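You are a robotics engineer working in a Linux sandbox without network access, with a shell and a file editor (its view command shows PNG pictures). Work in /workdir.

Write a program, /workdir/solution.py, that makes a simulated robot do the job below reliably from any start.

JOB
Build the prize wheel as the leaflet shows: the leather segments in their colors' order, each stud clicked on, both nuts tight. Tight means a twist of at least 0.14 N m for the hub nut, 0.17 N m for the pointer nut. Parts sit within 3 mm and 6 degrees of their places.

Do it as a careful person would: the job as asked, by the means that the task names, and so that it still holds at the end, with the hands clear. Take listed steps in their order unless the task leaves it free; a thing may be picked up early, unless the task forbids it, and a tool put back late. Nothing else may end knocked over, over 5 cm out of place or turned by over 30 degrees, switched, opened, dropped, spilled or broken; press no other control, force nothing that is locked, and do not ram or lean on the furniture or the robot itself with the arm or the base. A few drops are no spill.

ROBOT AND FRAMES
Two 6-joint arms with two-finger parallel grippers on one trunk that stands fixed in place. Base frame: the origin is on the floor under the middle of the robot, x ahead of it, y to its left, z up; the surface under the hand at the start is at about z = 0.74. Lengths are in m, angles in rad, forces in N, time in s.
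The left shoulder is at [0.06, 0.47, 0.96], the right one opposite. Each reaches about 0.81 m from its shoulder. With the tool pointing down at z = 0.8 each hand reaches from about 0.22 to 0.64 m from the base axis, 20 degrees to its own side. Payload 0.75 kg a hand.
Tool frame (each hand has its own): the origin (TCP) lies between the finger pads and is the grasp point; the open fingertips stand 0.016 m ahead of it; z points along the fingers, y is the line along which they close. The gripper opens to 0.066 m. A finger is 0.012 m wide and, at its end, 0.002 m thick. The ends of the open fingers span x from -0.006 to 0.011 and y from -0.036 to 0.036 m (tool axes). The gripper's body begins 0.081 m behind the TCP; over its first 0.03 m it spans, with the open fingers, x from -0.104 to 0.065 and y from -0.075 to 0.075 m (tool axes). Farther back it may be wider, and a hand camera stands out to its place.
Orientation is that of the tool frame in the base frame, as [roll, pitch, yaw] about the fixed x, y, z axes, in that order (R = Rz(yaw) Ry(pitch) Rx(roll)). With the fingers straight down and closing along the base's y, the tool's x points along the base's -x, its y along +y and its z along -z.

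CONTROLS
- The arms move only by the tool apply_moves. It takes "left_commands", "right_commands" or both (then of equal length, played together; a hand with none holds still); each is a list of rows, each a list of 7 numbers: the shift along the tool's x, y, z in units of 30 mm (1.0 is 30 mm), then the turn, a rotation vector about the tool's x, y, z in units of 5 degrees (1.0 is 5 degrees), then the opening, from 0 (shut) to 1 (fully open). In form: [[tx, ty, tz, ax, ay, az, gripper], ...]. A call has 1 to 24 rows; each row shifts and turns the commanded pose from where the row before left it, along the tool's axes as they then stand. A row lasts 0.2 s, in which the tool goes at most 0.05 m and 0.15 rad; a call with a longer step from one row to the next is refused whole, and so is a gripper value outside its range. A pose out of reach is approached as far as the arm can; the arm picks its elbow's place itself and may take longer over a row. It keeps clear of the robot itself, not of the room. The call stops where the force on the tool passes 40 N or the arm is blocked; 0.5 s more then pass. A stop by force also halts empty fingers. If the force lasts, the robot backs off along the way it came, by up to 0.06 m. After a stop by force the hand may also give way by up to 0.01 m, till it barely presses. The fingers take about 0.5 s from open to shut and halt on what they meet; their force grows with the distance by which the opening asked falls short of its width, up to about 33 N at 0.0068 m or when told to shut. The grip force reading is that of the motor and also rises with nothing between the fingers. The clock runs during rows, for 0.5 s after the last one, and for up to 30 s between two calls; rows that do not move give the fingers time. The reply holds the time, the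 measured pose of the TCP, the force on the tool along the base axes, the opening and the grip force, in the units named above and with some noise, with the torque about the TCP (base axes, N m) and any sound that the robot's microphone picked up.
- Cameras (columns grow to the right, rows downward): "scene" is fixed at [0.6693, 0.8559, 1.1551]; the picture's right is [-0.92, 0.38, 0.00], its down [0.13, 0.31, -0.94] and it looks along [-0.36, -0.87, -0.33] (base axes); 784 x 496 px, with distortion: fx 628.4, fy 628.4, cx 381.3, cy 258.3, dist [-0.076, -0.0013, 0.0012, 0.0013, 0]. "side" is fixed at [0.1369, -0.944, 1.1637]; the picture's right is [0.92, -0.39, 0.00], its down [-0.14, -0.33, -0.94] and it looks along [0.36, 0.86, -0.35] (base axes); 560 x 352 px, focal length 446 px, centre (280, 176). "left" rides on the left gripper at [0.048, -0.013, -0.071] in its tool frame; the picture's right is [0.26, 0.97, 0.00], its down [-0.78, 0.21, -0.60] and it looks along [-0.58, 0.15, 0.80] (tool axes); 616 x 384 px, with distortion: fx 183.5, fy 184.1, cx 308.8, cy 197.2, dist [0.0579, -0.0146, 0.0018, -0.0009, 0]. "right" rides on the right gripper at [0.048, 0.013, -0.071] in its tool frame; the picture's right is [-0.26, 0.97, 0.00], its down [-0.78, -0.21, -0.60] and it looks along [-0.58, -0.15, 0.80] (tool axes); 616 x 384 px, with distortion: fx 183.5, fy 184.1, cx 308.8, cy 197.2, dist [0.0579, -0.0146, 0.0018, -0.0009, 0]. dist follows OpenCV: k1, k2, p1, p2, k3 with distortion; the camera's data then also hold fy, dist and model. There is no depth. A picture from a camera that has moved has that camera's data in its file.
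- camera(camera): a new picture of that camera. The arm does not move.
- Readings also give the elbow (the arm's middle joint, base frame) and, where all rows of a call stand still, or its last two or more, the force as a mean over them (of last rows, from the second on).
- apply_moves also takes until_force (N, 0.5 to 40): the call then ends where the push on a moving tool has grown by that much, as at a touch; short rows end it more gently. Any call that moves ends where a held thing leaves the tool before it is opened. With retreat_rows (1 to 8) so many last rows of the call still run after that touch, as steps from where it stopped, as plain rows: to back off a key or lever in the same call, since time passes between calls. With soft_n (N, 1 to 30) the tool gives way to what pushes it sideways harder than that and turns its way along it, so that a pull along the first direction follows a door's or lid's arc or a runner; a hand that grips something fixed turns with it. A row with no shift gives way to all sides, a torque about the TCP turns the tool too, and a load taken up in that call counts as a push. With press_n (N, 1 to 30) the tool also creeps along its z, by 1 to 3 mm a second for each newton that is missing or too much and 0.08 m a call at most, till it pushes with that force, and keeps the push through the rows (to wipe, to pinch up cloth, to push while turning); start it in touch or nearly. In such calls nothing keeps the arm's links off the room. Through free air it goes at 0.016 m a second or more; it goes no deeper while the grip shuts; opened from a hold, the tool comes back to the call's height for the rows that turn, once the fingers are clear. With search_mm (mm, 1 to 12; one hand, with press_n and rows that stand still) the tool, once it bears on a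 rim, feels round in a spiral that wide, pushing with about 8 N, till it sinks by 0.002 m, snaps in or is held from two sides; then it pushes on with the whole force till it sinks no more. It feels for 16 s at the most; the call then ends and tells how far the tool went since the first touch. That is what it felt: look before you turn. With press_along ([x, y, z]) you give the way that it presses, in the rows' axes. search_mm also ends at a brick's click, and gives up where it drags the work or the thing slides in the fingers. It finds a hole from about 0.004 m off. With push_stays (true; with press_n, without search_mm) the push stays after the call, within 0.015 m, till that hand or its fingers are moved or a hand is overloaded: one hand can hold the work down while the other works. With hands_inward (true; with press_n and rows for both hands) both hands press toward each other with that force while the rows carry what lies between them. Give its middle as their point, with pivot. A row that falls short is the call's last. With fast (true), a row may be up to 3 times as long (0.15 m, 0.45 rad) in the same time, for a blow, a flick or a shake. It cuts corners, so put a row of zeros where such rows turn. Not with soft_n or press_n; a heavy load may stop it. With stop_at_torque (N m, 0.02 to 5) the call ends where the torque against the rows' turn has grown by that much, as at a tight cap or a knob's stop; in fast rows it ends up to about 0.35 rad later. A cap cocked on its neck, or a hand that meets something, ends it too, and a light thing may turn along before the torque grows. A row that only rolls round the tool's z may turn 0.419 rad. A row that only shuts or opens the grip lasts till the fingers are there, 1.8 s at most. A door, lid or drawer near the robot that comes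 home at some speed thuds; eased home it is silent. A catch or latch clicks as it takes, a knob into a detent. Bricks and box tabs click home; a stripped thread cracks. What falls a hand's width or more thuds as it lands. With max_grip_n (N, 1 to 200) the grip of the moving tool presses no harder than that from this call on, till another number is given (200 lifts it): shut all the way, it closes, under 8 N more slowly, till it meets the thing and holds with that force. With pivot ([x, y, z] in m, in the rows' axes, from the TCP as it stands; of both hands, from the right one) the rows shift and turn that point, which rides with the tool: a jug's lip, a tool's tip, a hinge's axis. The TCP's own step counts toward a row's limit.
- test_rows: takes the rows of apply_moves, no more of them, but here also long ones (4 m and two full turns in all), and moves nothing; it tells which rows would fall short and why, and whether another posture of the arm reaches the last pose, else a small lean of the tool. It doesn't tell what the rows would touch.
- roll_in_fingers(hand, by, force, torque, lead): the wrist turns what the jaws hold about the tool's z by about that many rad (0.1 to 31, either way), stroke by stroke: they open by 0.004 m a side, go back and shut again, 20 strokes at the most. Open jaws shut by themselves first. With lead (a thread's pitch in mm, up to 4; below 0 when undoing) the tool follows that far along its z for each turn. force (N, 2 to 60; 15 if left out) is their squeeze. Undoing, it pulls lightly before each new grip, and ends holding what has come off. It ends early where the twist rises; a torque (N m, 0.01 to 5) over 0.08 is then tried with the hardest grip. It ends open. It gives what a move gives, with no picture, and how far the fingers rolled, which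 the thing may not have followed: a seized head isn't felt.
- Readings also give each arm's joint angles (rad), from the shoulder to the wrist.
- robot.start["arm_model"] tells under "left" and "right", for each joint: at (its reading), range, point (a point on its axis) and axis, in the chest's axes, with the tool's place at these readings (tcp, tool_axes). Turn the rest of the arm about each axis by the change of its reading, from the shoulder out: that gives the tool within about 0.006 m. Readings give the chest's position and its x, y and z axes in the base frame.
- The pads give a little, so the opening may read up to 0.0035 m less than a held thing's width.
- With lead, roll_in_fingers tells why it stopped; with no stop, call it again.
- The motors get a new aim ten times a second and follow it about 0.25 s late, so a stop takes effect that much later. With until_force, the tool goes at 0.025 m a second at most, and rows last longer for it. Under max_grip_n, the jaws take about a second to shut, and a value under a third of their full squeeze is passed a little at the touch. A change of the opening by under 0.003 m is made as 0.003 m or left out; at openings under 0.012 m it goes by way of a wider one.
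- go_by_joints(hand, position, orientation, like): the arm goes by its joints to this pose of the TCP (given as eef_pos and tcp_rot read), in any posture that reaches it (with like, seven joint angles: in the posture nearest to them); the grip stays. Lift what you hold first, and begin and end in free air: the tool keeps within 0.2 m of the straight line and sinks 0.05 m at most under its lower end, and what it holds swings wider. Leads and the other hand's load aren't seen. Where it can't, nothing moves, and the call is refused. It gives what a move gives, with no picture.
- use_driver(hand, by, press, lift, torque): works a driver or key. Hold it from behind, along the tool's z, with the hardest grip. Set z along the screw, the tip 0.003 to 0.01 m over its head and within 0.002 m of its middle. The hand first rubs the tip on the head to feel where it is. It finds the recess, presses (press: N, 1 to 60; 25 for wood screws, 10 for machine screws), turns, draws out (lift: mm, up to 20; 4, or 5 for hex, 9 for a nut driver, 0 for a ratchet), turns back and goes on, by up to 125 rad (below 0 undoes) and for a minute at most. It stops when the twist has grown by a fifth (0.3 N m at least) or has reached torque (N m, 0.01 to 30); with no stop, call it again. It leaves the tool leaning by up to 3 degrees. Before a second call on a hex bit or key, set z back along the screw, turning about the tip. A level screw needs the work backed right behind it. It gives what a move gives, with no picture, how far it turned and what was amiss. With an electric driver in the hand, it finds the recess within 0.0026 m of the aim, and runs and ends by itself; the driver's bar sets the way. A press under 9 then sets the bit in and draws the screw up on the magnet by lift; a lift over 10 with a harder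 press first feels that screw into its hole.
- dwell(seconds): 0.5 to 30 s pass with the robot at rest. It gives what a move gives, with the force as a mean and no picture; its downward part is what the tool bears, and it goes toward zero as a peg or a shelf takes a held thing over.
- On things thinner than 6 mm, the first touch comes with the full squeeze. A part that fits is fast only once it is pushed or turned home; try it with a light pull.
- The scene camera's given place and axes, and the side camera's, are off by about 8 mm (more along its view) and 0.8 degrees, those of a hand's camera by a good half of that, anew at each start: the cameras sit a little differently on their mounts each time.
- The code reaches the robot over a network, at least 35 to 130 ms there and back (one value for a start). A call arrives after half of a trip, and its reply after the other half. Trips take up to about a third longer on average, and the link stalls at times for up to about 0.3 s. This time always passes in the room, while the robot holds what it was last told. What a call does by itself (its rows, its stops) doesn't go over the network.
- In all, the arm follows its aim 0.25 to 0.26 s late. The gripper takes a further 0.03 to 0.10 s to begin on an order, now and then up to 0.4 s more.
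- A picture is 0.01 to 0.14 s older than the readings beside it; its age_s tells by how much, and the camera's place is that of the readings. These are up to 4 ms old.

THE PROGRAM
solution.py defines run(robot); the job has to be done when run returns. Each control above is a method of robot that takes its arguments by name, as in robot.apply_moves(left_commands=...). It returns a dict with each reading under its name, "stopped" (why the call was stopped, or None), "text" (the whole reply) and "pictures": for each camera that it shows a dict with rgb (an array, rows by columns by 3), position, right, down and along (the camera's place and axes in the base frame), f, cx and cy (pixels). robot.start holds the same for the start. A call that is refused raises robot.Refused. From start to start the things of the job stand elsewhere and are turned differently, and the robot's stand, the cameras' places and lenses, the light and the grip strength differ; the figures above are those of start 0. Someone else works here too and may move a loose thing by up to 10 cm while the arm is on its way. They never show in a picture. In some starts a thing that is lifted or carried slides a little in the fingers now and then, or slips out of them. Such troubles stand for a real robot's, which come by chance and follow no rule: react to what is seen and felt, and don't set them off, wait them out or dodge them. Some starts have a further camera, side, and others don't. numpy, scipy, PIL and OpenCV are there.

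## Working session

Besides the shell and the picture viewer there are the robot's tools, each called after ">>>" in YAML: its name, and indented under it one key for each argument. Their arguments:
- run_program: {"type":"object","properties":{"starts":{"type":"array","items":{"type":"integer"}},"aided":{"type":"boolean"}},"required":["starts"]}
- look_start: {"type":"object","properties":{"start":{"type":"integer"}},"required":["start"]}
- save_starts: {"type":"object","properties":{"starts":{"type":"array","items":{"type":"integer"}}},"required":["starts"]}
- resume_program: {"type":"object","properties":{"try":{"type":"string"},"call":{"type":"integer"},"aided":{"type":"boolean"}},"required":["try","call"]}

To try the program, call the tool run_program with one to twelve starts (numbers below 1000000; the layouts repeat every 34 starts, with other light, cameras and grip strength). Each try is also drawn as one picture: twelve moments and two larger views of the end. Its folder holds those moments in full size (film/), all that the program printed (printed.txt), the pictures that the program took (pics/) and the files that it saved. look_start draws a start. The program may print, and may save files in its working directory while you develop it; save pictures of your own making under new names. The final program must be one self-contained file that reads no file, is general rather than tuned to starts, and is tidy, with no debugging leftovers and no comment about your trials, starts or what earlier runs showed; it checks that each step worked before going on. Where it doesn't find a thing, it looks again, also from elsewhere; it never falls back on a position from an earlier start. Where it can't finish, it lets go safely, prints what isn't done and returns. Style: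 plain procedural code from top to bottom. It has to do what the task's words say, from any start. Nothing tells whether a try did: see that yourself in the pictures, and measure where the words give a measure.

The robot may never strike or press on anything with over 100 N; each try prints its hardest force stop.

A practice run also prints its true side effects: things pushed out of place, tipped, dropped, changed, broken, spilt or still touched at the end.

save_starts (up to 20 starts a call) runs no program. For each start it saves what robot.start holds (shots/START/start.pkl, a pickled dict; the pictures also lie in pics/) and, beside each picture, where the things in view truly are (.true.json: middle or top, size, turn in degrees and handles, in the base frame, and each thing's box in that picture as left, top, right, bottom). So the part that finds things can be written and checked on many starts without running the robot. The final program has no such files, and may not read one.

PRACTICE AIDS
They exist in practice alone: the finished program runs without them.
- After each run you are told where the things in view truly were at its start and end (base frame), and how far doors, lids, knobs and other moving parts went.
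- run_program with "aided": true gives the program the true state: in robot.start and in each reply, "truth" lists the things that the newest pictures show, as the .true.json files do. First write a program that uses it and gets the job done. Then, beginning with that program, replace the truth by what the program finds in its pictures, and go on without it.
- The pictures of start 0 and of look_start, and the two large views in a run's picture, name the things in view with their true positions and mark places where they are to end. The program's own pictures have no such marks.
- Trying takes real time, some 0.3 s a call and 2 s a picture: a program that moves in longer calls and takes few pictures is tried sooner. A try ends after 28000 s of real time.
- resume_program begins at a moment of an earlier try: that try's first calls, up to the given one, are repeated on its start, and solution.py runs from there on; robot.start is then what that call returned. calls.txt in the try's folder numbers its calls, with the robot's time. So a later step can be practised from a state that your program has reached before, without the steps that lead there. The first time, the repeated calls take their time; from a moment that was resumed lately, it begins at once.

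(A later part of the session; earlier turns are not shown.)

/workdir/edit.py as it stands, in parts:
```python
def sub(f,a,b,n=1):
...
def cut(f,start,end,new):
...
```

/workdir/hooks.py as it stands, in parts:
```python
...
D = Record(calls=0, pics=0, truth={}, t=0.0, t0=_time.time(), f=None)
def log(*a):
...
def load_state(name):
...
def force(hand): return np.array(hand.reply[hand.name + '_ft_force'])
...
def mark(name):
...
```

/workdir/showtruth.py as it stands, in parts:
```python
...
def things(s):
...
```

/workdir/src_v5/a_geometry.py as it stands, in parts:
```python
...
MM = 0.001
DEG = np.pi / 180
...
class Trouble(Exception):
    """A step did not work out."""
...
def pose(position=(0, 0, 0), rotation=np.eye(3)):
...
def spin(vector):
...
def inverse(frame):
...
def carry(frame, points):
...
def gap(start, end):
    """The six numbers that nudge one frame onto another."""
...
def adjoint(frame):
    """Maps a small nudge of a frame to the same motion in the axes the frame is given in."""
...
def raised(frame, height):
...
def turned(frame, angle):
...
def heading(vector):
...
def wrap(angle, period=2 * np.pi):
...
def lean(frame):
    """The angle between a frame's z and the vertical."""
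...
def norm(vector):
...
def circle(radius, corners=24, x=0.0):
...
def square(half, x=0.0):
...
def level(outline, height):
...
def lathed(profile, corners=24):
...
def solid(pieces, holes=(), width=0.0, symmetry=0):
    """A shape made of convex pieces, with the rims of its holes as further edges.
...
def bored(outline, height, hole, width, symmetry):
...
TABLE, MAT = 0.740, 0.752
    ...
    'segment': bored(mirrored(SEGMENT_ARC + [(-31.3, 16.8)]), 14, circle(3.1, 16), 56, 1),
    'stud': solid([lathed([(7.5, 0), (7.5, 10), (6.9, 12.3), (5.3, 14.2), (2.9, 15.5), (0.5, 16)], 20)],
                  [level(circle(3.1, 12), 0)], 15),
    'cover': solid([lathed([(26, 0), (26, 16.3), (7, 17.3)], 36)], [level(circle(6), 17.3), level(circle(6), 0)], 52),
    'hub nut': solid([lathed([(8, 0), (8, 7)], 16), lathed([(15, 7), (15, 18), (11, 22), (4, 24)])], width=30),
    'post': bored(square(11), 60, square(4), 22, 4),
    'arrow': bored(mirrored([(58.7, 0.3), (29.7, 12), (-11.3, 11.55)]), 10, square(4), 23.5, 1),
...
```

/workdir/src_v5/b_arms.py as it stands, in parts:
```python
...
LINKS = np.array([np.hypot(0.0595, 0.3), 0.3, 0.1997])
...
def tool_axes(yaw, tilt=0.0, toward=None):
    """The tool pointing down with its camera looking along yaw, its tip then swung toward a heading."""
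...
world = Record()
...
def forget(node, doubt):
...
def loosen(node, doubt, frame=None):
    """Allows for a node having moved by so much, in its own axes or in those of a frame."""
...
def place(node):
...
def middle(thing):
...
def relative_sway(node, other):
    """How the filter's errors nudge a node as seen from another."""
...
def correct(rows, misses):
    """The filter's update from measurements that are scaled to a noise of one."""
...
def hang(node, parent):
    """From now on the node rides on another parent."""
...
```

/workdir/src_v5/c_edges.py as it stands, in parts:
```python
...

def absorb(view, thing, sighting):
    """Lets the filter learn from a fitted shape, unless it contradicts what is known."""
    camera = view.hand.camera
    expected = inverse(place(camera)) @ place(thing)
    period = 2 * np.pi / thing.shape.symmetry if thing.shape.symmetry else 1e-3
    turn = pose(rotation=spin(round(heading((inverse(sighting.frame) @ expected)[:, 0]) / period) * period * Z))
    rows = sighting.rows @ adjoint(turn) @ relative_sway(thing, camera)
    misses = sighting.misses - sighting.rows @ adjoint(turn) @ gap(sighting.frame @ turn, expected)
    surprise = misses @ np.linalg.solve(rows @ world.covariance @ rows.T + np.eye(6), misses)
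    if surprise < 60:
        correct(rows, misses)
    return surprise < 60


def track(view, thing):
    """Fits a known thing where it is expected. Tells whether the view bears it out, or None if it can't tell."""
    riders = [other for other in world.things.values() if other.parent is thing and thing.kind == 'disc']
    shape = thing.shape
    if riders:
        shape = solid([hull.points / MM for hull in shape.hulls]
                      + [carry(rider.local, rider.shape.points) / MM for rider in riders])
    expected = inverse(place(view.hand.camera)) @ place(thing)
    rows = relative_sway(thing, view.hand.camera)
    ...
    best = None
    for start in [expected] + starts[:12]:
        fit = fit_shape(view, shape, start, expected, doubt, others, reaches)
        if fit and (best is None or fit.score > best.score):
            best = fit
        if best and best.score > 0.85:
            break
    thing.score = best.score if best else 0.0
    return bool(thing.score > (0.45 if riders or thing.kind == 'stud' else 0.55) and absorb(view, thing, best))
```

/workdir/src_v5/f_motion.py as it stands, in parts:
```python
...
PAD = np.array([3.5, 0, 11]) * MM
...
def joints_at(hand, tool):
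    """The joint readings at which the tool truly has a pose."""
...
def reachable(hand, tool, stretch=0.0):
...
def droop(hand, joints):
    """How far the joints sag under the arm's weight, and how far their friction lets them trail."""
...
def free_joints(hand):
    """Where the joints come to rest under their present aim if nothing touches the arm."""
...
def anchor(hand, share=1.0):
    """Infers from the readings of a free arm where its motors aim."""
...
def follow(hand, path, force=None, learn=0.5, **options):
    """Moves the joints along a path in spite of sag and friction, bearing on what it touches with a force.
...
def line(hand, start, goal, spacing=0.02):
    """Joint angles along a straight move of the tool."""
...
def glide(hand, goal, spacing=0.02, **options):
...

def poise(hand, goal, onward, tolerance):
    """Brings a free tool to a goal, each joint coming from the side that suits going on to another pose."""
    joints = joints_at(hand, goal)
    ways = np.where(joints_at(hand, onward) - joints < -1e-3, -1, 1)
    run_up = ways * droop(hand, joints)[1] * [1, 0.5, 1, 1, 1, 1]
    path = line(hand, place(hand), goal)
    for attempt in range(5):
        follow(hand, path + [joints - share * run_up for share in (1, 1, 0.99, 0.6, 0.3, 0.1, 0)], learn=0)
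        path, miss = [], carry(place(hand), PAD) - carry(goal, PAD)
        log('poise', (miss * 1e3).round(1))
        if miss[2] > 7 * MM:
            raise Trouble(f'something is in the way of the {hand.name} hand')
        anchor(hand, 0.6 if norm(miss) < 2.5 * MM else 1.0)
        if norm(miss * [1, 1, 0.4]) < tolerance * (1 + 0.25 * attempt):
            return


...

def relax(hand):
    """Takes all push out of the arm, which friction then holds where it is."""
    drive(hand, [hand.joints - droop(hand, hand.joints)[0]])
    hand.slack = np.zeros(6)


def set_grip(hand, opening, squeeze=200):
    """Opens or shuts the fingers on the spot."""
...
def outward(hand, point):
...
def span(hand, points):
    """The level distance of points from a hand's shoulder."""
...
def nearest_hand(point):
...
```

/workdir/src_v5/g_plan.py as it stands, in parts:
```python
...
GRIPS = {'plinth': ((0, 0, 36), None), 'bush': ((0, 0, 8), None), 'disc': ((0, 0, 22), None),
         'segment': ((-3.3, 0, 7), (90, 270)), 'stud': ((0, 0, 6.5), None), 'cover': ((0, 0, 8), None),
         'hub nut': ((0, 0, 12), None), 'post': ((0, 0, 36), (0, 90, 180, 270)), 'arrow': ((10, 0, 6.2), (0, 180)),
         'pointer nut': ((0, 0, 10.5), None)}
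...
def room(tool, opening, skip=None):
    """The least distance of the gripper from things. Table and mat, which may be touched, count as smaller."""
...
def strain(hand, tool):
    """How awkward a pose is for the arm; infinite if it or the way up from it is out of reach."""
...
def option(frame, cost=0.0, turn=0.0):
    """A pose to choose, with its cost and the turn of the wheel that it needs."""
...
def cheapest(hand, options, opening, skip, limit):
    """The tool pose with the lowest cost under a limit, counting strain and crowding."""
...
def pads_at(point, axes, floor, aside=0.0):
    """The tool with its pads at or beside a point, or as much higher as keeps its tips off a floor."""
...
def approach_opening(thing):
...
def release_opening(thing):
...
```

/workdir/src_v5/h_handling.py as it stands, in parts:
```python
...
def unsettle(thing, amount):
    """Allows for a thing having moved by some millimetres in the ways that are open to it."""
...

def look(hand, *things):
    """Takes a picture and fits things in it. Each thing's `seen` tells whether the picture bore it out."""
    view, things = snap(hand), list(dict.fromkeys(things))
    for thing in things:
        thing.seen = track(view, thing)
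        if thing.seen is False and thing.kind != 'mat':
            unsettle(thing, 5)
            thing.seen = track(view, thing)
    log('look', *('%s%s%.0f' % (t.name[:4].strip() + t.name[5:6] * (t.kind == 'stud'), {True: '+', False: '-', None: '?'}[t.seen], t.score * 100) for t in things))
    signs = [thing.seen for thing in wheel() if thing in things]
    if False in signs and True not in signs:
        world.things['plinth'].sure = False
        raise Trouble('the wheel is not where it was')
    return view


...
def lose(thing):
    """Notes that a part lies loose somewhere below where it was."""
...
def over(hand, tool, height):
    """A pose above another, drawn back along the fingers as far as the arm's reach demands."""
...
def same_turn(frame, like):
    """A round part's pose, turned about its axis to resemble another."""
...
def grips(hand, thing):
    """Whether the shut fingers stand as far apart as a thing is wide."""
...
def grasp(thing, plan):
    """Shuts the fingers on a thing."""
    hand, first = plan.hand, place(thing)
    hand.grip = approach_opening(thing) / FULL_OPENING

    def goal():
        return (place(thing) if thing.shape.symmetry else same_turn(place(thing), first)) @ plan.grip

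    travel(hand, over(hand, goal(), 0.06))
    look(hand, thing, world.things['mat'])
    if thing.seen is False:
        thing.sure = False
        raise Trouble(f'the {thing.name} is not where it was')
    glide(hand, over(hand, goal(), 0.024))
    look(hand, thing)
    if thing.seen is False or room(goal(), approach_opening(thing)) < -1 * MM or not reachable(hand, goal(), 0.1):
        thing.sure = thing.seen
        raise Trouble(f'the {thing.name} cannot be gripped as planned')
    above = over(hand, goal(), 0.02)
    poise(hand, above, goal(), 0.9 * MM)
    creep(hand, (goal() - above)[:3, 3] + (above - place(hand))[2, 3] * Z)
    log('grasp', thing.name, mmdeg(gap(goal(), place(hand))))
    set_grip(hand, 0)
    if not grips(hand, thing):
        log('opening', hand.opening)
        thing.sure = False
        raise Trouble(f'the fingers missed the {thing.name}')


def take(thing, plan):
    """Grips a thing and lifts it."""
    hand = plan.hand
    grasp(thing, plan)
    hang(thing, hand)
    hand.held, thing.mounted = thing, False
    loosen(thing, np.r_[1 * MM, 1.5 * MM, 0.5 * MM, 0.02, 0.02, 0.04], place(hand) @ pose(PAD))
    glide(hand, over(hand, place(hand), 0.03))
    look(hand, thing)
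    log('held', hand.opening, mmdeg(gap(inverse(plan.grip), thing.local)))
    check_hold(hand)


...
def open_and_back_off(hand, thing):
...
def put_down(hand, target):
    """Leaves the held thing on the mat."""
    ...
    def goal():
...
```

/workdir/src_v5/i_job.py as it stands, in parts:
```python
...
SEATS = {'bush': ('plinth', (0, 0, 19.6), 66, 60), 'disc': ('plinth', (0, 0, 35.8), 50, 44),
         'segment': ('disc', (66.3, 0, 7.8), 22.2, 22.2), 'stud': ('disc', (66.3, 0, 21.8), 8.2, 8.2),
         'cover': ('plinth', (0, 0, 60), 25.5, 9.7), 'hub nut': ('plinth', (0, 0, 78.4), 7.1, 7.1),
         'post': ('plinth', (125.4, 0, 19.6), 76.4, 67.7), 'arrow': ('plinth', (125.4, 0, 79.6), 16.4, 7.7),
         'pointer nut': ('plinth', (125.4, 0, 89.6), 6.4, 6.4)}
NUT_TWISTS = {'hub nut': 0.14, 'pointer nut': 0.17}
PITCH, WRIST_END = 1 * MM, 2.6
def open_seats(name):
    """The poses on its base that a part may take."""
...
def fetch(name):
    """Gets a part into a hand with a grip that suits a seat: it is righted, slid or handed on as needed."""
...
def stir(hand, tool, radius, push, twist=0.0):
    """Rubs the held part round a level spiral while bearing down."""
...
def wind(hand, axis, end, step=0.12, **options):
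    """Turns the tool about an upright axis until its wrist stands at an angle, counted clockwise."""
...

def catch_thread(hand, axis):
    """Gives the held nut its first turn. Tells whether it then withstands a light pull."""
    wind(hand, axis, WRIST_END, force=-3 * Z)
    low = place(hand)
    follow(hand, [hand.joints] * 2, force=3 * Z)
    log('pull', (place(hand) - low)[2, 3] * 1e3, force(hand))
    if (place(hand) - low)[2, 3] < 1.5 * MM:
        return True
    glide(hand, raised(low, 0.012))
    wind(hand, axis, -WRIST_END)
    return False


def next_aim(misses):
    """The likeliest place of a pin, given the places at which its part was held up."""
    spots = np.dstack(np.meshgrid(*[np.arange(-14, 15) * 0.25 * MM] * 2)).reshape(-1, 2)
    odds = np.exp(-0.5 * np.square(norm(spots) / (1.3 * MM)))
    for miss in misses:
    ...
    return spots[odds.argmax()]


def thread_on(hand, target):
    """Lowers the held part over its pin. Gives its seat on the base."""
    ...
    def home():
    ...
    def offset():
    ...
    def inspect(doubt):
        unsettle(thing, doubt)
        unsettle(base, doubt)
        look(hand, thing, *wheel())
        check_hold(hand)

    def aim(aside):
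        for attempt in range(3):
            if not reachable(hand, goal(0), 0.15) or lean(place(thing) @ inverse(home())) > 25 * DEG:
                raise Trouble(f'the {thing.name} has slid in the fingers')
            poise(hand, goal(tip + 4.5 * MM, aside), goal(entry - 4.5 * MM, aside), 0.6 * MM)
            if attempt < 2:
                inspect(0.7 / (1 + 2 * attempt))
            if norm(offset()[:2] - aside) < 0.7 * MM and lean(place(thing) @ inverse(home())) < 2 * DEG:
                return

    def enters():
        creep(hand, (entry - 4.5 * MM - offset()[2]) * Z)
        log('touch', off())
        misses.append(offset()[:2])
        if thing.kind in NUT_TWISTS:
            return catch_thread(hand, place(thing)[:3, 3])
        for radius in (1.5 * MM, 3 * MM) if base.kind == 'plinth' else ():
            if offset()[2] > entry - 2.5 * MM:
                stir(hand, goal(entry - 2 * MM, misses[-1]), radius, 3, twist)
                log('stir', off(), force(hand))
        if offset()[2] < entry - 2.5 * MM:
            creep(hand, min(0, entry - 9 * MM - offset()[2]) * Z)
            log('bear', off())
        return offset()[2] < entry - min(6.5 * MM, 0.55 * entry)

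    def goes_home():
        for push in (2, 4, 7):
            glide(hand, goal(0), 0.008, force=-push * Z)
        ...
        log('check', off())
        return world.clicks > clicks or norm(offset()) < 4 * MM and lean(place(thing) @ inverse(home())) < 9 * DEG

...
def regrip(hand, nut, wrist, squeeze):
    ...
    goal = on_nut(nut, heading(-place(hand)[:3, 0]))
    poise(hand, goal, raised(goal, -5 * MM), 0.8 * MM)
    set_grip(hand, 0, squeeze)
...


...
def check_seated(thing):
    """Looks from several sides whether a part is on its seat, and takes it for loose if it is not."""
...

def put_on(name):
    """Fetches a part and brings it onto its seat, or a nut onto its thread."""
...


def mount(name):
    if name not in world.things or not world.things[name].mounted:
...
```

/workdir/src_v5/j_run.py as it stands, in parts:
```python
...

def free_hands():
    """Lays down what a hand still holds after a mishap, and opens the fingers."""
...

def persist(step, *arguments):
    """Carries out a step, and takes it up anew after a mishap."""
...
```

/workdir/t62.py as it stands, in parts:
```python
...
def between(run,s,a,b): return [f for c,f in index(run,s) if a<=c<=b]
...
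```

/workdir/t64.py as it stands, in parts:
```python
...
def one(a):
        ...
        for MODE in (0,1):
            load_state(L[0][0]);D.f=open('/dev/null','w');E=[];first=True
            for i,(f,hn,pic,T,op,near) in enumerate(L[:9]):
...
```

View /workdir/v/a.png

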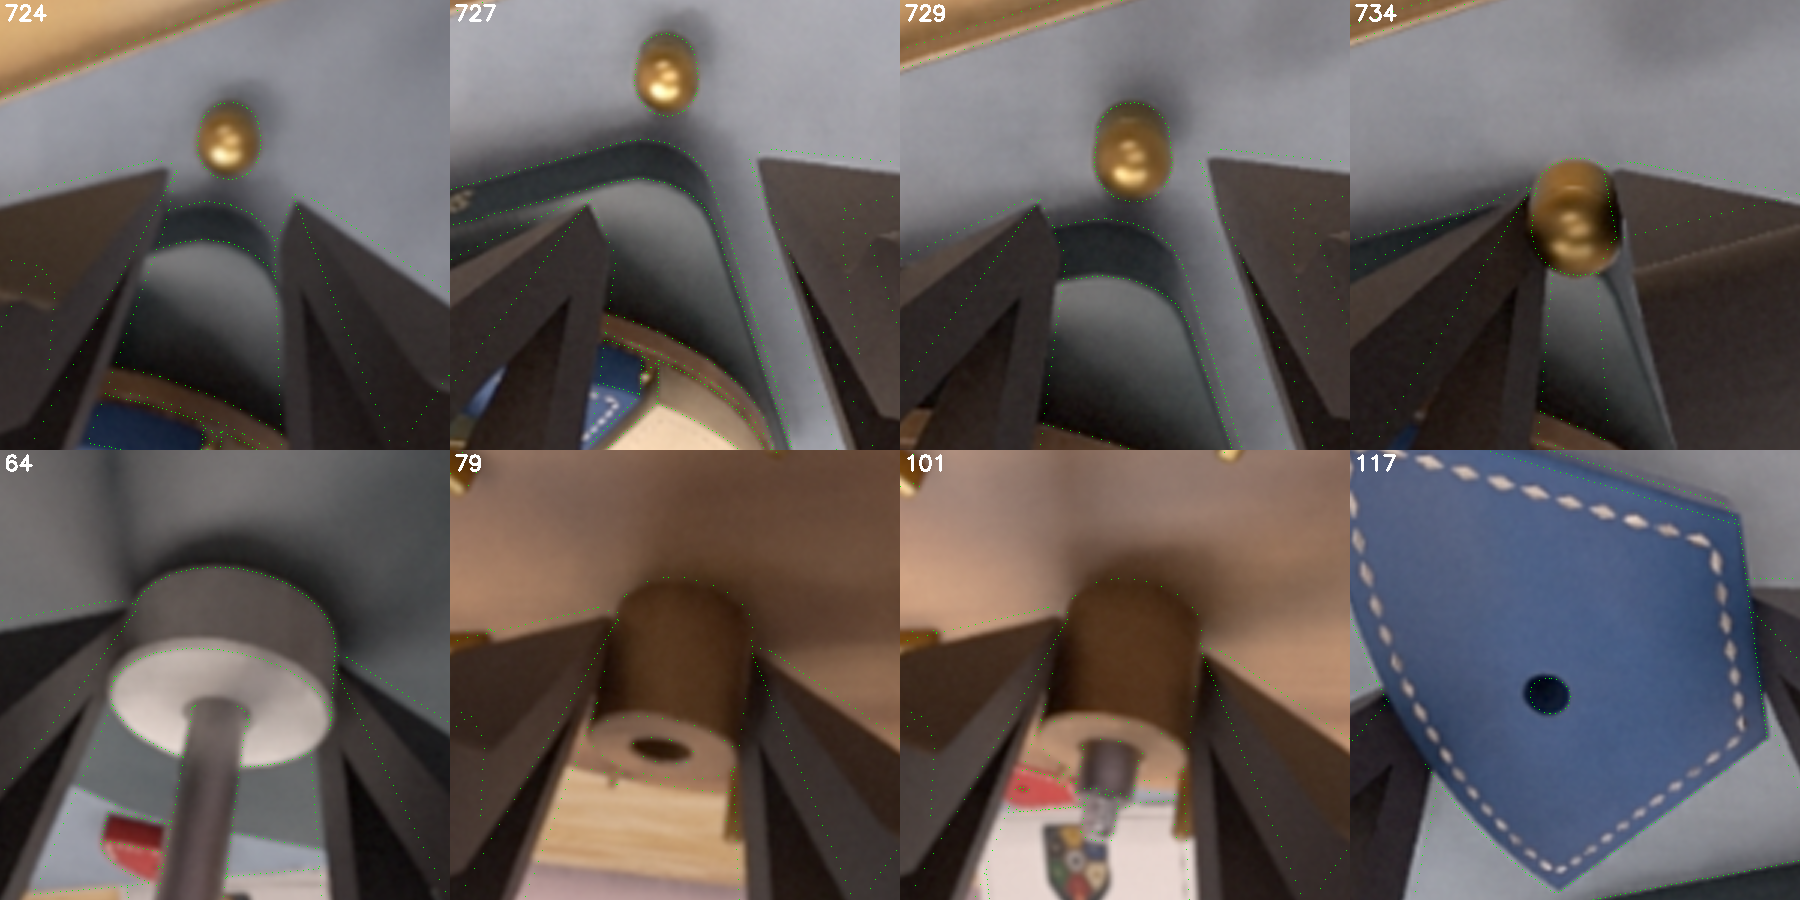

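```bash
cd /workdir && cat > e1.py <<'E'
from edit import *
sub('a_geometry.py',"lathed([(7.5, 0), (7.5, 10), (6.9, 12.3), (5.3, 14.2), (2.9, 15.5), (0.5, 16)], 20)","lathed([(7.55, 0), (7.55, 10), (7.2, 11.6), (6.1, 13), (4.4, 14.1), (2.3, 14.9), (0.5, 15.1)], 20)")
sub('a_geometry.py',"solid([lathed([(26, 0), (26, 16.3), (7, 17.3)], 36)], [level(circle(6), 17.3), level(circle(6), 0)], 52)","solid([lathed([(26.2, 0), (26.2, 17), (7, 18)], 36)], [level(circle(6), 18), level(circle(6), 0)], 52)")
sub('a_geometry.py',"bored(square(11), 60","bored(square(10.9), 60")
cut('c_edges.py','def absorb','def track','''def absorb(view, thing, sighting):
    """Lets the filter learn from a fitted shape, unless it contradicts what is known."""
    camera = view.hand.camera
    expected = inverse(place(camera)) @ place(thing)
    period = 2 * np.pi / thing.shape.symmetry if thing.shape.symmetry else 1e-3
    turn = pose(rotation=spin(round(heading((inverse(sighting.frame) @ expected)[:, 0]) / period) * period * Z))
    rows = sighting.rows @ adjoint(turn) @ relative_sway(thing, camera)
    misses = sighting.misses - sighting.rows @ adjoint(turn) @ gap(sighting.frame @ turn, expected)
    # Blur changes a thing's apparent size, so that tells little about a small thing's distance.
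    ray = carry(sighting.frame, thing.shape.middle) @ sighting.frame[:3, :3]
    blur = sighting.rows[:, :3] @ ray * 0.2 * MM / thing.shape.radius
    scaling = np.linalg.inv(np.linalg.cholesky(np.eye(6) + np.outer(blur, blur)))
    rows, misses = scaling @ rows, scaling @ misses
    surprise = misses @ np.linalg.solve(rows @ world.covariance @ rows.T + np.eye(6), misses)
    if surprise < 60:
        correct(rows, misses)
    return surprise < 60


''')
sub('c_edges.py','def track(view, thing):','def track(view, thing, least_score=0.0):')
sub('c_edges.py',"""    return bool(thing.score > (0.45 if riders or thing.kind == 'stud' else 0.55) and absorb(view, thing, best))""",
"""    least_score = max(least_score, 0.45 if riders or thing.kind == 'stud' else 0.55)
    return bool(thing.score > least_score and absorb(view, thing, best))""")
sub('h_handling.py',"""            thing.seen = track(view, thing)
    log(""","""            thing.seen = track(view, thing)
        elif thing.seen and thing is hand.held and thing.score < 0.8:
            check_for_slip(view, thing)
    log(""")
sub('h_handling.py','def look(hand','''def check_for_slip(view, thing):
    """Takes a held thing to have slid in the fingers if it then fits the view clearly better."""
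    covariance, score = world.covariance.copy(), thing.score
    unsettle(thing, 3)
    if not track(view, thing, score + 0.13):
        world.covariance, thing.score = covariance, score
    else:
        log('SLID', score, thing.score)


def look(hand''')
sub('h_handling.py',"""    loosen(thing, np.r_[1 * MM, 1.5 * MM, 0.5 * MM, 0.02, 0.02, 0.04], place(hand) @ pose(PAD))
""","""    loosen(thing, np.r_[0.8 * MM, 3 * MM, 0.5 * MM, 0.02, 0.02, 0.04], place(hand) @ pose(PAD))
    centre_in_fingers(hand, thing)
""")
sub('h_handling.py','def take(thing','''def centre_in_fingers(hand, thing):
    """Lets the filter learn that a gripped thing lies midway between the pads."""
    point = np.array(GRIPS[thing.kind][0]) * MM
    row = (adjoint(pose(-carry(thing.local, point)) @ thing.local) @ relative_sway(thing, hand))[1:2]
    correct(row / (0.4 * MM), -carry(thing.local, point)[1:2] / (0.4 * MM))


def take(thing''')
cut('f_motion.py','def poise','def relax','''def inch(hand, goal, count=1):
    """Moves the joints on by just as much as takes the tool to a near goal."""
    step = joints_at(hand, goal) - hand.joints
    follow(hand, free_joints(hand) + np.outer(np.arange(1, count + 1) / count, step), learn=0)


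def swing(hand, point, shift):
    """Moves a point of the tool by a small level shift with the wrist alone, which has little friction."""
    wrist = carry(place(hand), -LINKS[2] * Z)
    lever = carry(place(hand), point) - wrist
    shift = np.r_[shift, -shift @ lever[:2] / lever[2]]
    inch(hand, pose(wrist, spin(np.cross(lever, shift) / (lever @ lever))) @ pose(-wrist) @ place(hand))


def poise(hand, goal, onward, tolerance):
    """Brings a free tool to a goal, each joint coming from the side that suits going on to another pose."""
    joints, point = joints_at(hand, goal), hand.held.local[:3, 3] if hand.held else PAD
    ways = np.where(joints_at(hand, onward) - joints < -1e-3, -1, 1)
    run_up = ways * droop(hand, joints)[1] * [1, 0.5, 1, 1, 1, 1]
    for attempt in range(7):
        miss = carry(place(hand), point) - carry(goal, point)
        if (hand.slack == ways)[1:3].all() and norm(miss) < 3 * MM and norm(gap(goal, place(hand))[3:]) < 1.3 * DEG:
            if norm(miss[:2]) < tolerance:
                return
            swing(hand, point, -miss[:2])
            log('swing', ((carry(place(hand), point) - carry(goal, point)) * 1e3).round(1))
        else:
            path = line(hand, place(hand), goal)[:-1]
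            follow(hand, path + [joints - share * run_up for share in (1, 1, 0.99, 0.6, 0.3, 0.1, 0)], learn=0)
            log('poise', ((carry(place(hand), point) - carry(goal, point)) * 1e3).round(1))
            if attempt and (place(hand) - goal)[2, 3] > 8 * MM:
                raise Trouble(f'something is in the way of the {hand.name} hand')
            anchor(hand, 0.7)


def creep(hand, shift):
    """Moves a poised tool on by a short shift, slowly and with no joint turning back."""
    inch(hand, pose(shift) @ place(hand), int(norm(shift) / 0.004) + 1)


''')
sub('h_handling.py',"""    glide(hand, over(hand, goal(), 0.024))
    look(hand, thing)""","""    poise(hand, over(hand, goal(), 0.02), goal(), 3 * MM)
    look(hand, thing)""")
sub('h_handling.py',"poise(hand, above, goal(), 0.9 * MM)","poise(hand, above, goal(), 0.7 * MM)")
cut('i_job.py','def catch_thread','def next_aim','''def withstands_pull(hand):
    """Whether the held nut stays down under a light pull, once the play is taken up."""
    for _ in range(2):
        low = place(hand)
        follow(hand, [hand.joints] * 2, force=3 * Z)
        log('pull', (place(hand) - low)[2, 3] * 1e3, force(hand))
        if (place(hand) - low)[2, 3] < 1.2 * MM:
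            return True
    return False


def catch_thread(hand, axis):
    """Gives the held nut its first turn. Tells whether that has put it on the thread."""
    wind(hand, axis, WRIST_END, force=-3 * Z)
    low = place(hand)
    if withstands_pull(hand):
        return True
    glide(hand, raised(low, 0.012))
    wind(hand, axis, -WRIST_END)
    return False


''')
sub('i_job.py',"""        unsettle(thing, doubt)
        unsettle(base, doubt)""","""        unsettle(thing, doubt / 4)
        unsettle(base, doubt)""")
cut('i_job.py','    def aim(aside)','    def goes_home','''    def aim(aside):
        for tolerance, doubt in ((2 * MM, 0.7), (0.5 * MM, 0.3), (0.5 * MM, 0)):
            if not reachable(hand, goal(0), 0.15) or lean(place(thing) @ inverse(home())) > 25 * DEG:
                raise Trouble(f'the {thing.name} has slid in the fingers')
            before = offset()
            poise(hand, goal(tip + 4.5 * MM, aside), goal(entry - 4.5 * MM, aside), tolerance)
            if doubt > 0.5 or doubt and norm(offset() - before) > 2.5 * MM:
                inspect(doubt)
            if norm(offset()[:2] - aside) < 0.5 * MM and lean(place(thing) @ inverse(home())) < 2 * DEG:
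                return

    def enters():
        misses.append(offset()[:2])
        creep(hand, (entry - 4.5 * MM - offset()[2]) * Z)
        log('touch', off())
        if thing.kind in NUT_TWISTS:
            return catch_thread(hand, place(thing)[:3, 3])
        for radius in (1.5 * MM, 3 * MM) if base.kind == 'plinth' else ():
            if offset()[2] > entry - 2.5 * MM:
                stir(hand, goal(entry - 2 * MM, misses[-1]), radius, 3, twist)
                log('stir', off(), force(hand))
        if offset()[2] < entry - 1.7 * MM:
            creep(hand, min(0, entry - 9 * MM - offset()[2]) * Z)
            log('bear', off())
        return offset()[2] < entry - min(6.5 * MM, 0.55 * entry)

''')
sub('i_job.py',"norm(offset()) < 4 * MM and lean","norm(offset()) < 5 * MM and lean")
sub('i_job.py',"poise(hand, goal, raised(goal, -5 * MM), 0.8 * MM)","poise(hand, goal, raised(goal, -5 * MM), 0.6 * MM)")
cut('i_job.py','def put_on','def mount','''def leave_on(hand, seat):
    """Notes that the held part is now on a seat, or a nut on its thread above one."""
    thing = hand.held
    hang(thing, world.things[SEATS[thing.kind][0]])
    thing.local = raised(same_turn(seat, thing.local), (thing.local - seat)[2, 3] * (thing.kind in NUT_TWISTS))
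    forget(thing, [0.3 * MM, 0.3 * MM, 1 * MM, 0.003, 0.003, 0.02])
    hand.held, thing.mounted = None, True


def put_on(name):
    """Fetches a part and brings it onto its seat, or a nut onto its thread."""
    plan = fetch(name)
    mark(name + '_held')
    hand, thing, clicks = plan.hand, plan.hand.held, world.clicks
    leave_on(hand, thread_on(hand, plan.target))
    thing.fast = world.clicks > clicks
    return hand, thing


''')
cut('j_run.py','def free_hands','def persist','''def seat_under(thing):
    """The seat over whose pin a held part hangs, or None."""
    base = place(world.things[SEATS[thing.kind][0]])
    return next((seat for seat in open_seats(thing.name) if norm((base @ seat - place(thing))[:2, 3]) < 5 * MM), None)


def lay_aside(hand):
    """Puts the held part down on the mat as it hangs, if there is a place for it."""
    thing = hand.held
    glide(hand, over(hand, place(hand), 0.07), 0.01)
    tools = [option(turned(end.frame, k * 30 * DEG) @ inverse(thing.local), end.cost)
             for end in free_places(thing, hand, hand) for k in range(12)]
    end = cheapest(hand, tools, release_opening(thing), thing, np.inf)
    if end:
        put_down(hand, end.frame @ thing.local)


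def free_hands():
    """Lays down what a hand still holds after a mishap, and opens the fingers."""
    for hand in world.hands.values():
        thing = hand.held
        if thing:
            relax(hand)
            seat = seat_under(thing)
            if grips(hand, thing) and not (seat is not None and thing.kind in NUT_TWISTS and withstands_pull(hand)):
                lay_aside(hand)
            elif seat is not None:
                leave_on(hand, seat)
                open_and_back_off(hand, thing)
                check_seated(thing)
        if hand.held:
            hand.held = None
            lose(thing)
        if hand.grip == 0:
            relax(hand)
            set_grip(hand, hand.opening + 0.01)


''')
E
python3 e1.py && python3 lint.py; rng(){ awk -v a=$2 -v b=$3 -F'[][ ]' '$2>=a && $2<=b' runs/031_start$1/log.txt | cut -c1-200; }; grep -n "RIGHT\|located" runs/031_start225/log.txt | head -12;  grep -n "RIGHT\|located" runs/031_start221/log.txt | head -24
```

```text
unused local __init__ in Record
unused local centre in rounded
unused local to_camera in blockers
unused local moves in track
unused local window in search
unused local floors in match_stance
unused local total in match_stance
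unused local hand in study
unused local run_up in poise
unused local point in plan_move
unused local aside in plan_move
unused local yaws in free_places
unused local flattest in plan_righting
unused local disc in plan_dial
unused local way in plan_dial
unused local way in plan_slide
unused local bearing in plan_slide
unused local tilt in plan_slide
unused local before in stroke
unused local turn in seat_options
unused local start in wind
unused local persistent_id in _P
unused local persistent_load in _U
unused local __init__ in Proxy
unused local __getattr__ in Proxy
unused local out in experiment
unused local k in experiment
unused ['CUBE', '_run', 'load_state', 'os', 'run']
330:[377 640] located black [ 0.61  -0.311  0.759] lean 0 T:[-1. -3. -0.] y64 t0 z[0.752, 0.766]
560:[627 1063] located stud 1 [0.361 0.17  0.76 ] lean 0 T:far
598:[667 1138] located stud 2 [0.322 0.315 0.76 ] lean 0 T:[ 5. -4. -1.] y-128 t0 z[0.752, 0.767]
637:[709 1220] located stud 3 [0.345 0.245 0.76 ] lean 0 T:far
668:[742 1292] located stud 4 [0.407 0.473 0.747] lean 3 T:[ 7. -5. -0.] y-25 t0 z[0.74, 0.755]
1468:[1578 2912] located stud 5 [0.447 0.494 0.748] lean 159 T:[ 6. -7.  0.] y82 t161 z[0.738, 0.758]
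1469:[1578 2912] RIGHT stud 5 left 11.747148247480974 84.29633626905311
1486:[1604 2967] located stud 5 [0.438 0.43  0.759] lean 90 T:[ 6. -6. -0.] y-90 t90 z[0.751, 0.768]
1487:[1604 2967] RIGHT stud 5 left 9.043779680534902 85.00324311080246
1504:[1628 3010] located stud 5 [0.441 0.431 0.759] lean 90 T:[ 6. -6.  1.] y-90 t90 z[0.751, 0.768]
1505:[1628 3010] RIGHT stud 5 left 9.043700720141997 85.00099834321017
1523:[1653 3055] located stud 5 [0.441 0.43  0.759] lean 90 T:[ 6. -5.  1.] y-90 t90 z[0.75, 0.769]
158:[189 334] located red [ 0.555 -0.175  0.759] lean 0 T:[-5. -1.  0.] y-17 t0 z[0.752, 0.766]
422:[467 816] located stud 1 [0.348 0.16  0.76 ] lean 0 T:far
460:[507 884] located stud 2 [0.338 0.338 0.76 ] lean 0 T:[-3. -3. -1.] y-60 t0 z[0.752, 0.767]
491:[539 938] located stud 3 [0.347 0.213 0.76 ] lean 0 T:far
605:[653 1144] located stud 4 [0.324 0.423 0.76 ] lean 0 T:[-3. -3. -1.] y-1 t0 z[0.752, 0.767]
659:[711 1295] located stud 5 [0.32  0.266 0.76 ] lean 1 T:[-3. -2. -1.] y114 t0 z[0.752, 0.767]
708:[761 1441] located stud 6 [0.296 0.465 0.748] lean 127 T:[-3. -3. -0.] y-133 t125 z[0.735, 0.761]
709:[761 1441] RIGHT stud 6 left 10.086331152960355 87.44418838391502
726:[788 1488] located stud 6 [0.352 0.4   0.759] lean 90 T:[-4. -2. -0.] y-88 t89 z[0.749, 0.77]
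727:[788 1488] RIGHT stud 6 left 9.067015384700346 84.96710242208935
745:[815 1536] located stud 6 [0.352 0.401 0.759] lean 90 T:[-3. -2. -0.] y-88 t89 z[0.749, 0.77]
746:[815 1536] RIGHT stud 6 left 9.070467286083273 84.98473068991072
763:[841 1583] located stud 6 [0.352 0.4   0.759] lean 90 T:[-3. -2. -0.] y-88 t89 z[0.749, 0.77]
764:[841 1583] RIGHT stud 6 left 9.068850687741662 84.98324797967052
781:[867 1628] located stud 6 [0.351 0.398 0.759] lean 90 T:[-3. -2. -0.] y-90 t89 z[0.749, 0.77]
782:[867 1628] RIGHT stud 6 left 9.06988724611333 84.98110923405834
801:[894 1677] located stud 6 [0.353 0.4   0.76 ] lean 90 T:[-3. -2.  0.] y-88 t90 z[0.749, 0.77]
802:[894 1677] RIGHT stud 6 left 9.068931215141063 84.96956548299814
818:[919 1721] located stud 6 [0.356 0.395 0.76 ] lean 90 T:[-3. -1.  0.] y-92 t90 z[0.75, 0.77]
819:[919 1721] RIGHT stud 6 left 9.071982528539879 84.96903822977653
837:[946 1768] located stud 6 [0.353 0.404 0.76 ] lean 90 T:[-3. -2. -1.] y-91 t90 z[0.75, 0.769]
838:[946 1768] RIGHT stud 6 left 9.071658816297955 84.98191499594017
857:[974 1819] located stud 6 [0.351 0.4   0.76 ] lean 90 T:[-3. -2.  0.] y-89 t90 z[0.751, 0.769]
858:[974 1819] RIGHT stud 6 left 9.070777841585336 84.98364245799003
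```

```bash
cd /workdir && cat > t75.py <<'E'
from t62 import *
import time
for s,c,name in ((225,1605,'stud 5'),(221,789,'stud 6')):
    load_state(between('031',s,c,c+10)[0]);D.f=open('/dev/null','w')
    th=world.things[name];F=place(th);h=nearest_hand(middle(th))
    print(s,middle(th),'axis',F[:3,2],'outward',outward(h,middle(th))/DEG,span(h,middle(th)))
    point=carry(F,np.array(GRIPS['stud'][0])*MM)
    for yaw in (heading(F[:3,2]),heading(F[:3,2])+np.pi):
        for first in range(-45,46,10):
            tool=pads_at(point,tool_axes(yaw,first*DEG),MAT)
            lasts=[l for l in range(-45,46,5) if np.arccos(np.clip(tool_axes(0,l*DEG)[2]@tool[:3,:3].T@F[:3,2],-1,1))/DEG<27]
            print('  yaw %.0f first %d strain %.1f room %.1f'%(wrap(yaw)/DEG,first,strain(h,tool),room(tool,approach_opening(th))*1e3),joints_at(h,tool),lasts)
E
python3 t75.py
```

```text
225 [0.439 0.43  0.759] axis [-0.999  0.042 -0.   ] outward -6.018445975541666 0.3807545819985839
  yaw 178 first -45 strain inf room 3.2 [ 0.171  0.454  2.561 -3.012  0.596  0.052] [20, 25, 30, 35, 40, 45]
  yaw 178 first -35 strain inf room 5.9 [ 0.158  0.373  2.478 -2.955  0.26  -0.021] [30, 35, 40, 45]
  yaw 178 first -25 strain inf room 5.9 [ 0.147  0.346  2.368 -1.837 -0.024 -1.15 ] [40, 45]
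  yaw 178 first -15 strain inf room 5.9 [ 0.137  0.363  2.239 -0.102  0.208 -2.892] []
  yaw 178 first -5 strain inf room 5.9 [ 0.128  0.415  2.097 -0.029  0.472 -2.969] []
  yaw 178 first 5 strain inf room 5.9 [ 0.121  0.49   1.943 -0.007  0.724 -2.995] []
  yaw 178 first 15 strain inf room 5.9 [ 0.116  0.582  1.782  0.005  0.967 -3.007] []
  yaw 178 first 25 strain inf room 5.9 [ 0.111  0.69   1.615  0.012  1.201 -3.013] []
  yaw 178 first 35 strain inf room 5.9 [ 0.107  0.811  1.44   0.018  1.429 -3.016] []
  yaw 178 first 45 strain inf room 5.9 [ 0.104  0.942  1.259  0.023  1.654 -3.017] []
  yaw -2 first -45 strain 0.0 room 2.0 [0.104 0.969 1.223 0.023 1.663 0.124] []
  yaw -2 first -35 strain 0.0 room 5.9 [0.106 0.836 1.406 0.017 1.438 0.125] []
  yaw -2 first -25 strain 0.0 room 5.9 [0.11  0.713 1.582 0.012 1.211 0.128] []
  yaw -2 first -15 strain 0.0 room 5.9 [0.115 0.603 1.751 0.004 0.978 0.134] []
  yaw -2 first -5 strain 0.0 room 5.9 [ 0.12   0.507  1.914 -0.007  0.737  0.146] []
  yaw -2 first 5 strain 0.0 room 5.9 [ 0.127  0.427  2.068 -0.029  0.488  0.17 ] []
  yaw -2 first 15 strain inf room 5.9 [ 0.135  0.37   2.213 -0.094  0.227  0.24 ] []
  yaw -2 first 25 strain inf room 5.9 [ 0.145  0.345  2.345 -1.28  -0.024  1.432] [-45, -40]
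  yaw -2 first 35 strain inf room 5.9 [ 0.156  0.363  2.459 -2.94   0.231  3.103] [-45, -40, -35, -30]
  yaw -2 first 45 strain inf room 4.8 [ 0.168  0.433  2.548 -3.009  0.562  3.186] [-45, -40, -35, -30, -25, -20]
221 [0.352 0.4   0.759] axis [-0.997  0.075  0.001] outward -13.496976169727889 0.3002778821207065
  yaw 176 first -45 strain inf room 6.0 [ 0.381  0.438  2.799 -2.815  0.891  0.055] [20, 25, 30, 35, 40, 45]
  yaw 176 first -35 strain inf room 6.0 [ 0.333  0.296  2.73  -2.783  0.515 -0.047] [30, 35, 40, 45]
  yaw 176 first -25 strain inf room 6.0 [ 0.293  0.231  2.63  -2.522  0.189 -0.352] [40, 45]
  yaw 176 first -15 strain inf room 6.0 [ 0.261  0.228  2.511 -0.292  0.17  -2.611] []
  yaw 176 first -5 strain inf room 6.1 [ 0.236  0.268  2.381  0.002  0.424 -2.924] []
  yaw 176 first 5 strain inf room 6.0 [ 0.216  0.336  2.243  0.06   0.666 -2.994] []
  yaw 176 first 15 strain inf room 6.0 [ 0.2    0.422  2.101  0.084  0.896 -3.025] []
  yaw 176 first 25 strain inf room 6.0 [ 0.188  0.523  1.956  0.096  1.114 -3.042] []
  yaw 176 first 35 strain inf room 6.0 [ 0.179  0.634  1.812  0.106  1.321 -3.051] []
  yaw 176 first 45 strain inf room 6.0 [ 0.171  0.752  1.668  0.113  1.522 -3.056] []
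  yaw -4 first -45 strain 0.0 room 2.0 [0.17  0.776 1.641 0.112 1.525 0.085] []
  yaw -4 first -35 strain 0.0 room 6.0 [0.177 0.657 1.784 0.105 1.326 0.09 ] []
  yaw -4 first -25 strain 0.0 room 6.0 [0.186 0.544 1.929 0.095 1.12  0.099] []
  yaw -4 first -15 strain 0.0 room 6.0 [0.198 0.441 2.073 0.082 0.904 0.115] []
  yaw -4 first -5 strain 0.0 room 6.1 [0.213 0.351 2.216 0.059 0.677 0.145] []
  yaw -4 first 5 strain 0.0 room 6.0 [0.232 0.279 2.355 0.004 0.439 0.212] []
  yaw -4 first 15 strain inf room 6.0 [ 0.256  0.231  2.487 -0.247  0.189  0.48 ] []
  yaw -4 first 25 strain inf room 6.0 [ 0.287  0.224  2.609 -2.438  0.166  2.698] [-45, -40]
  yaw -4 first 35 strain inf room 6.0 [ 0.325  0.276  2.713 -2.77   0.48   3.071] [-45, -40, -35, -30]
  yaw -4 first 45 strain inf room 6.0 [ 0.371  0.402  2.789 -2.813  0.848 -3.105] [-45, -40, -35, -30, -25, -20]
```

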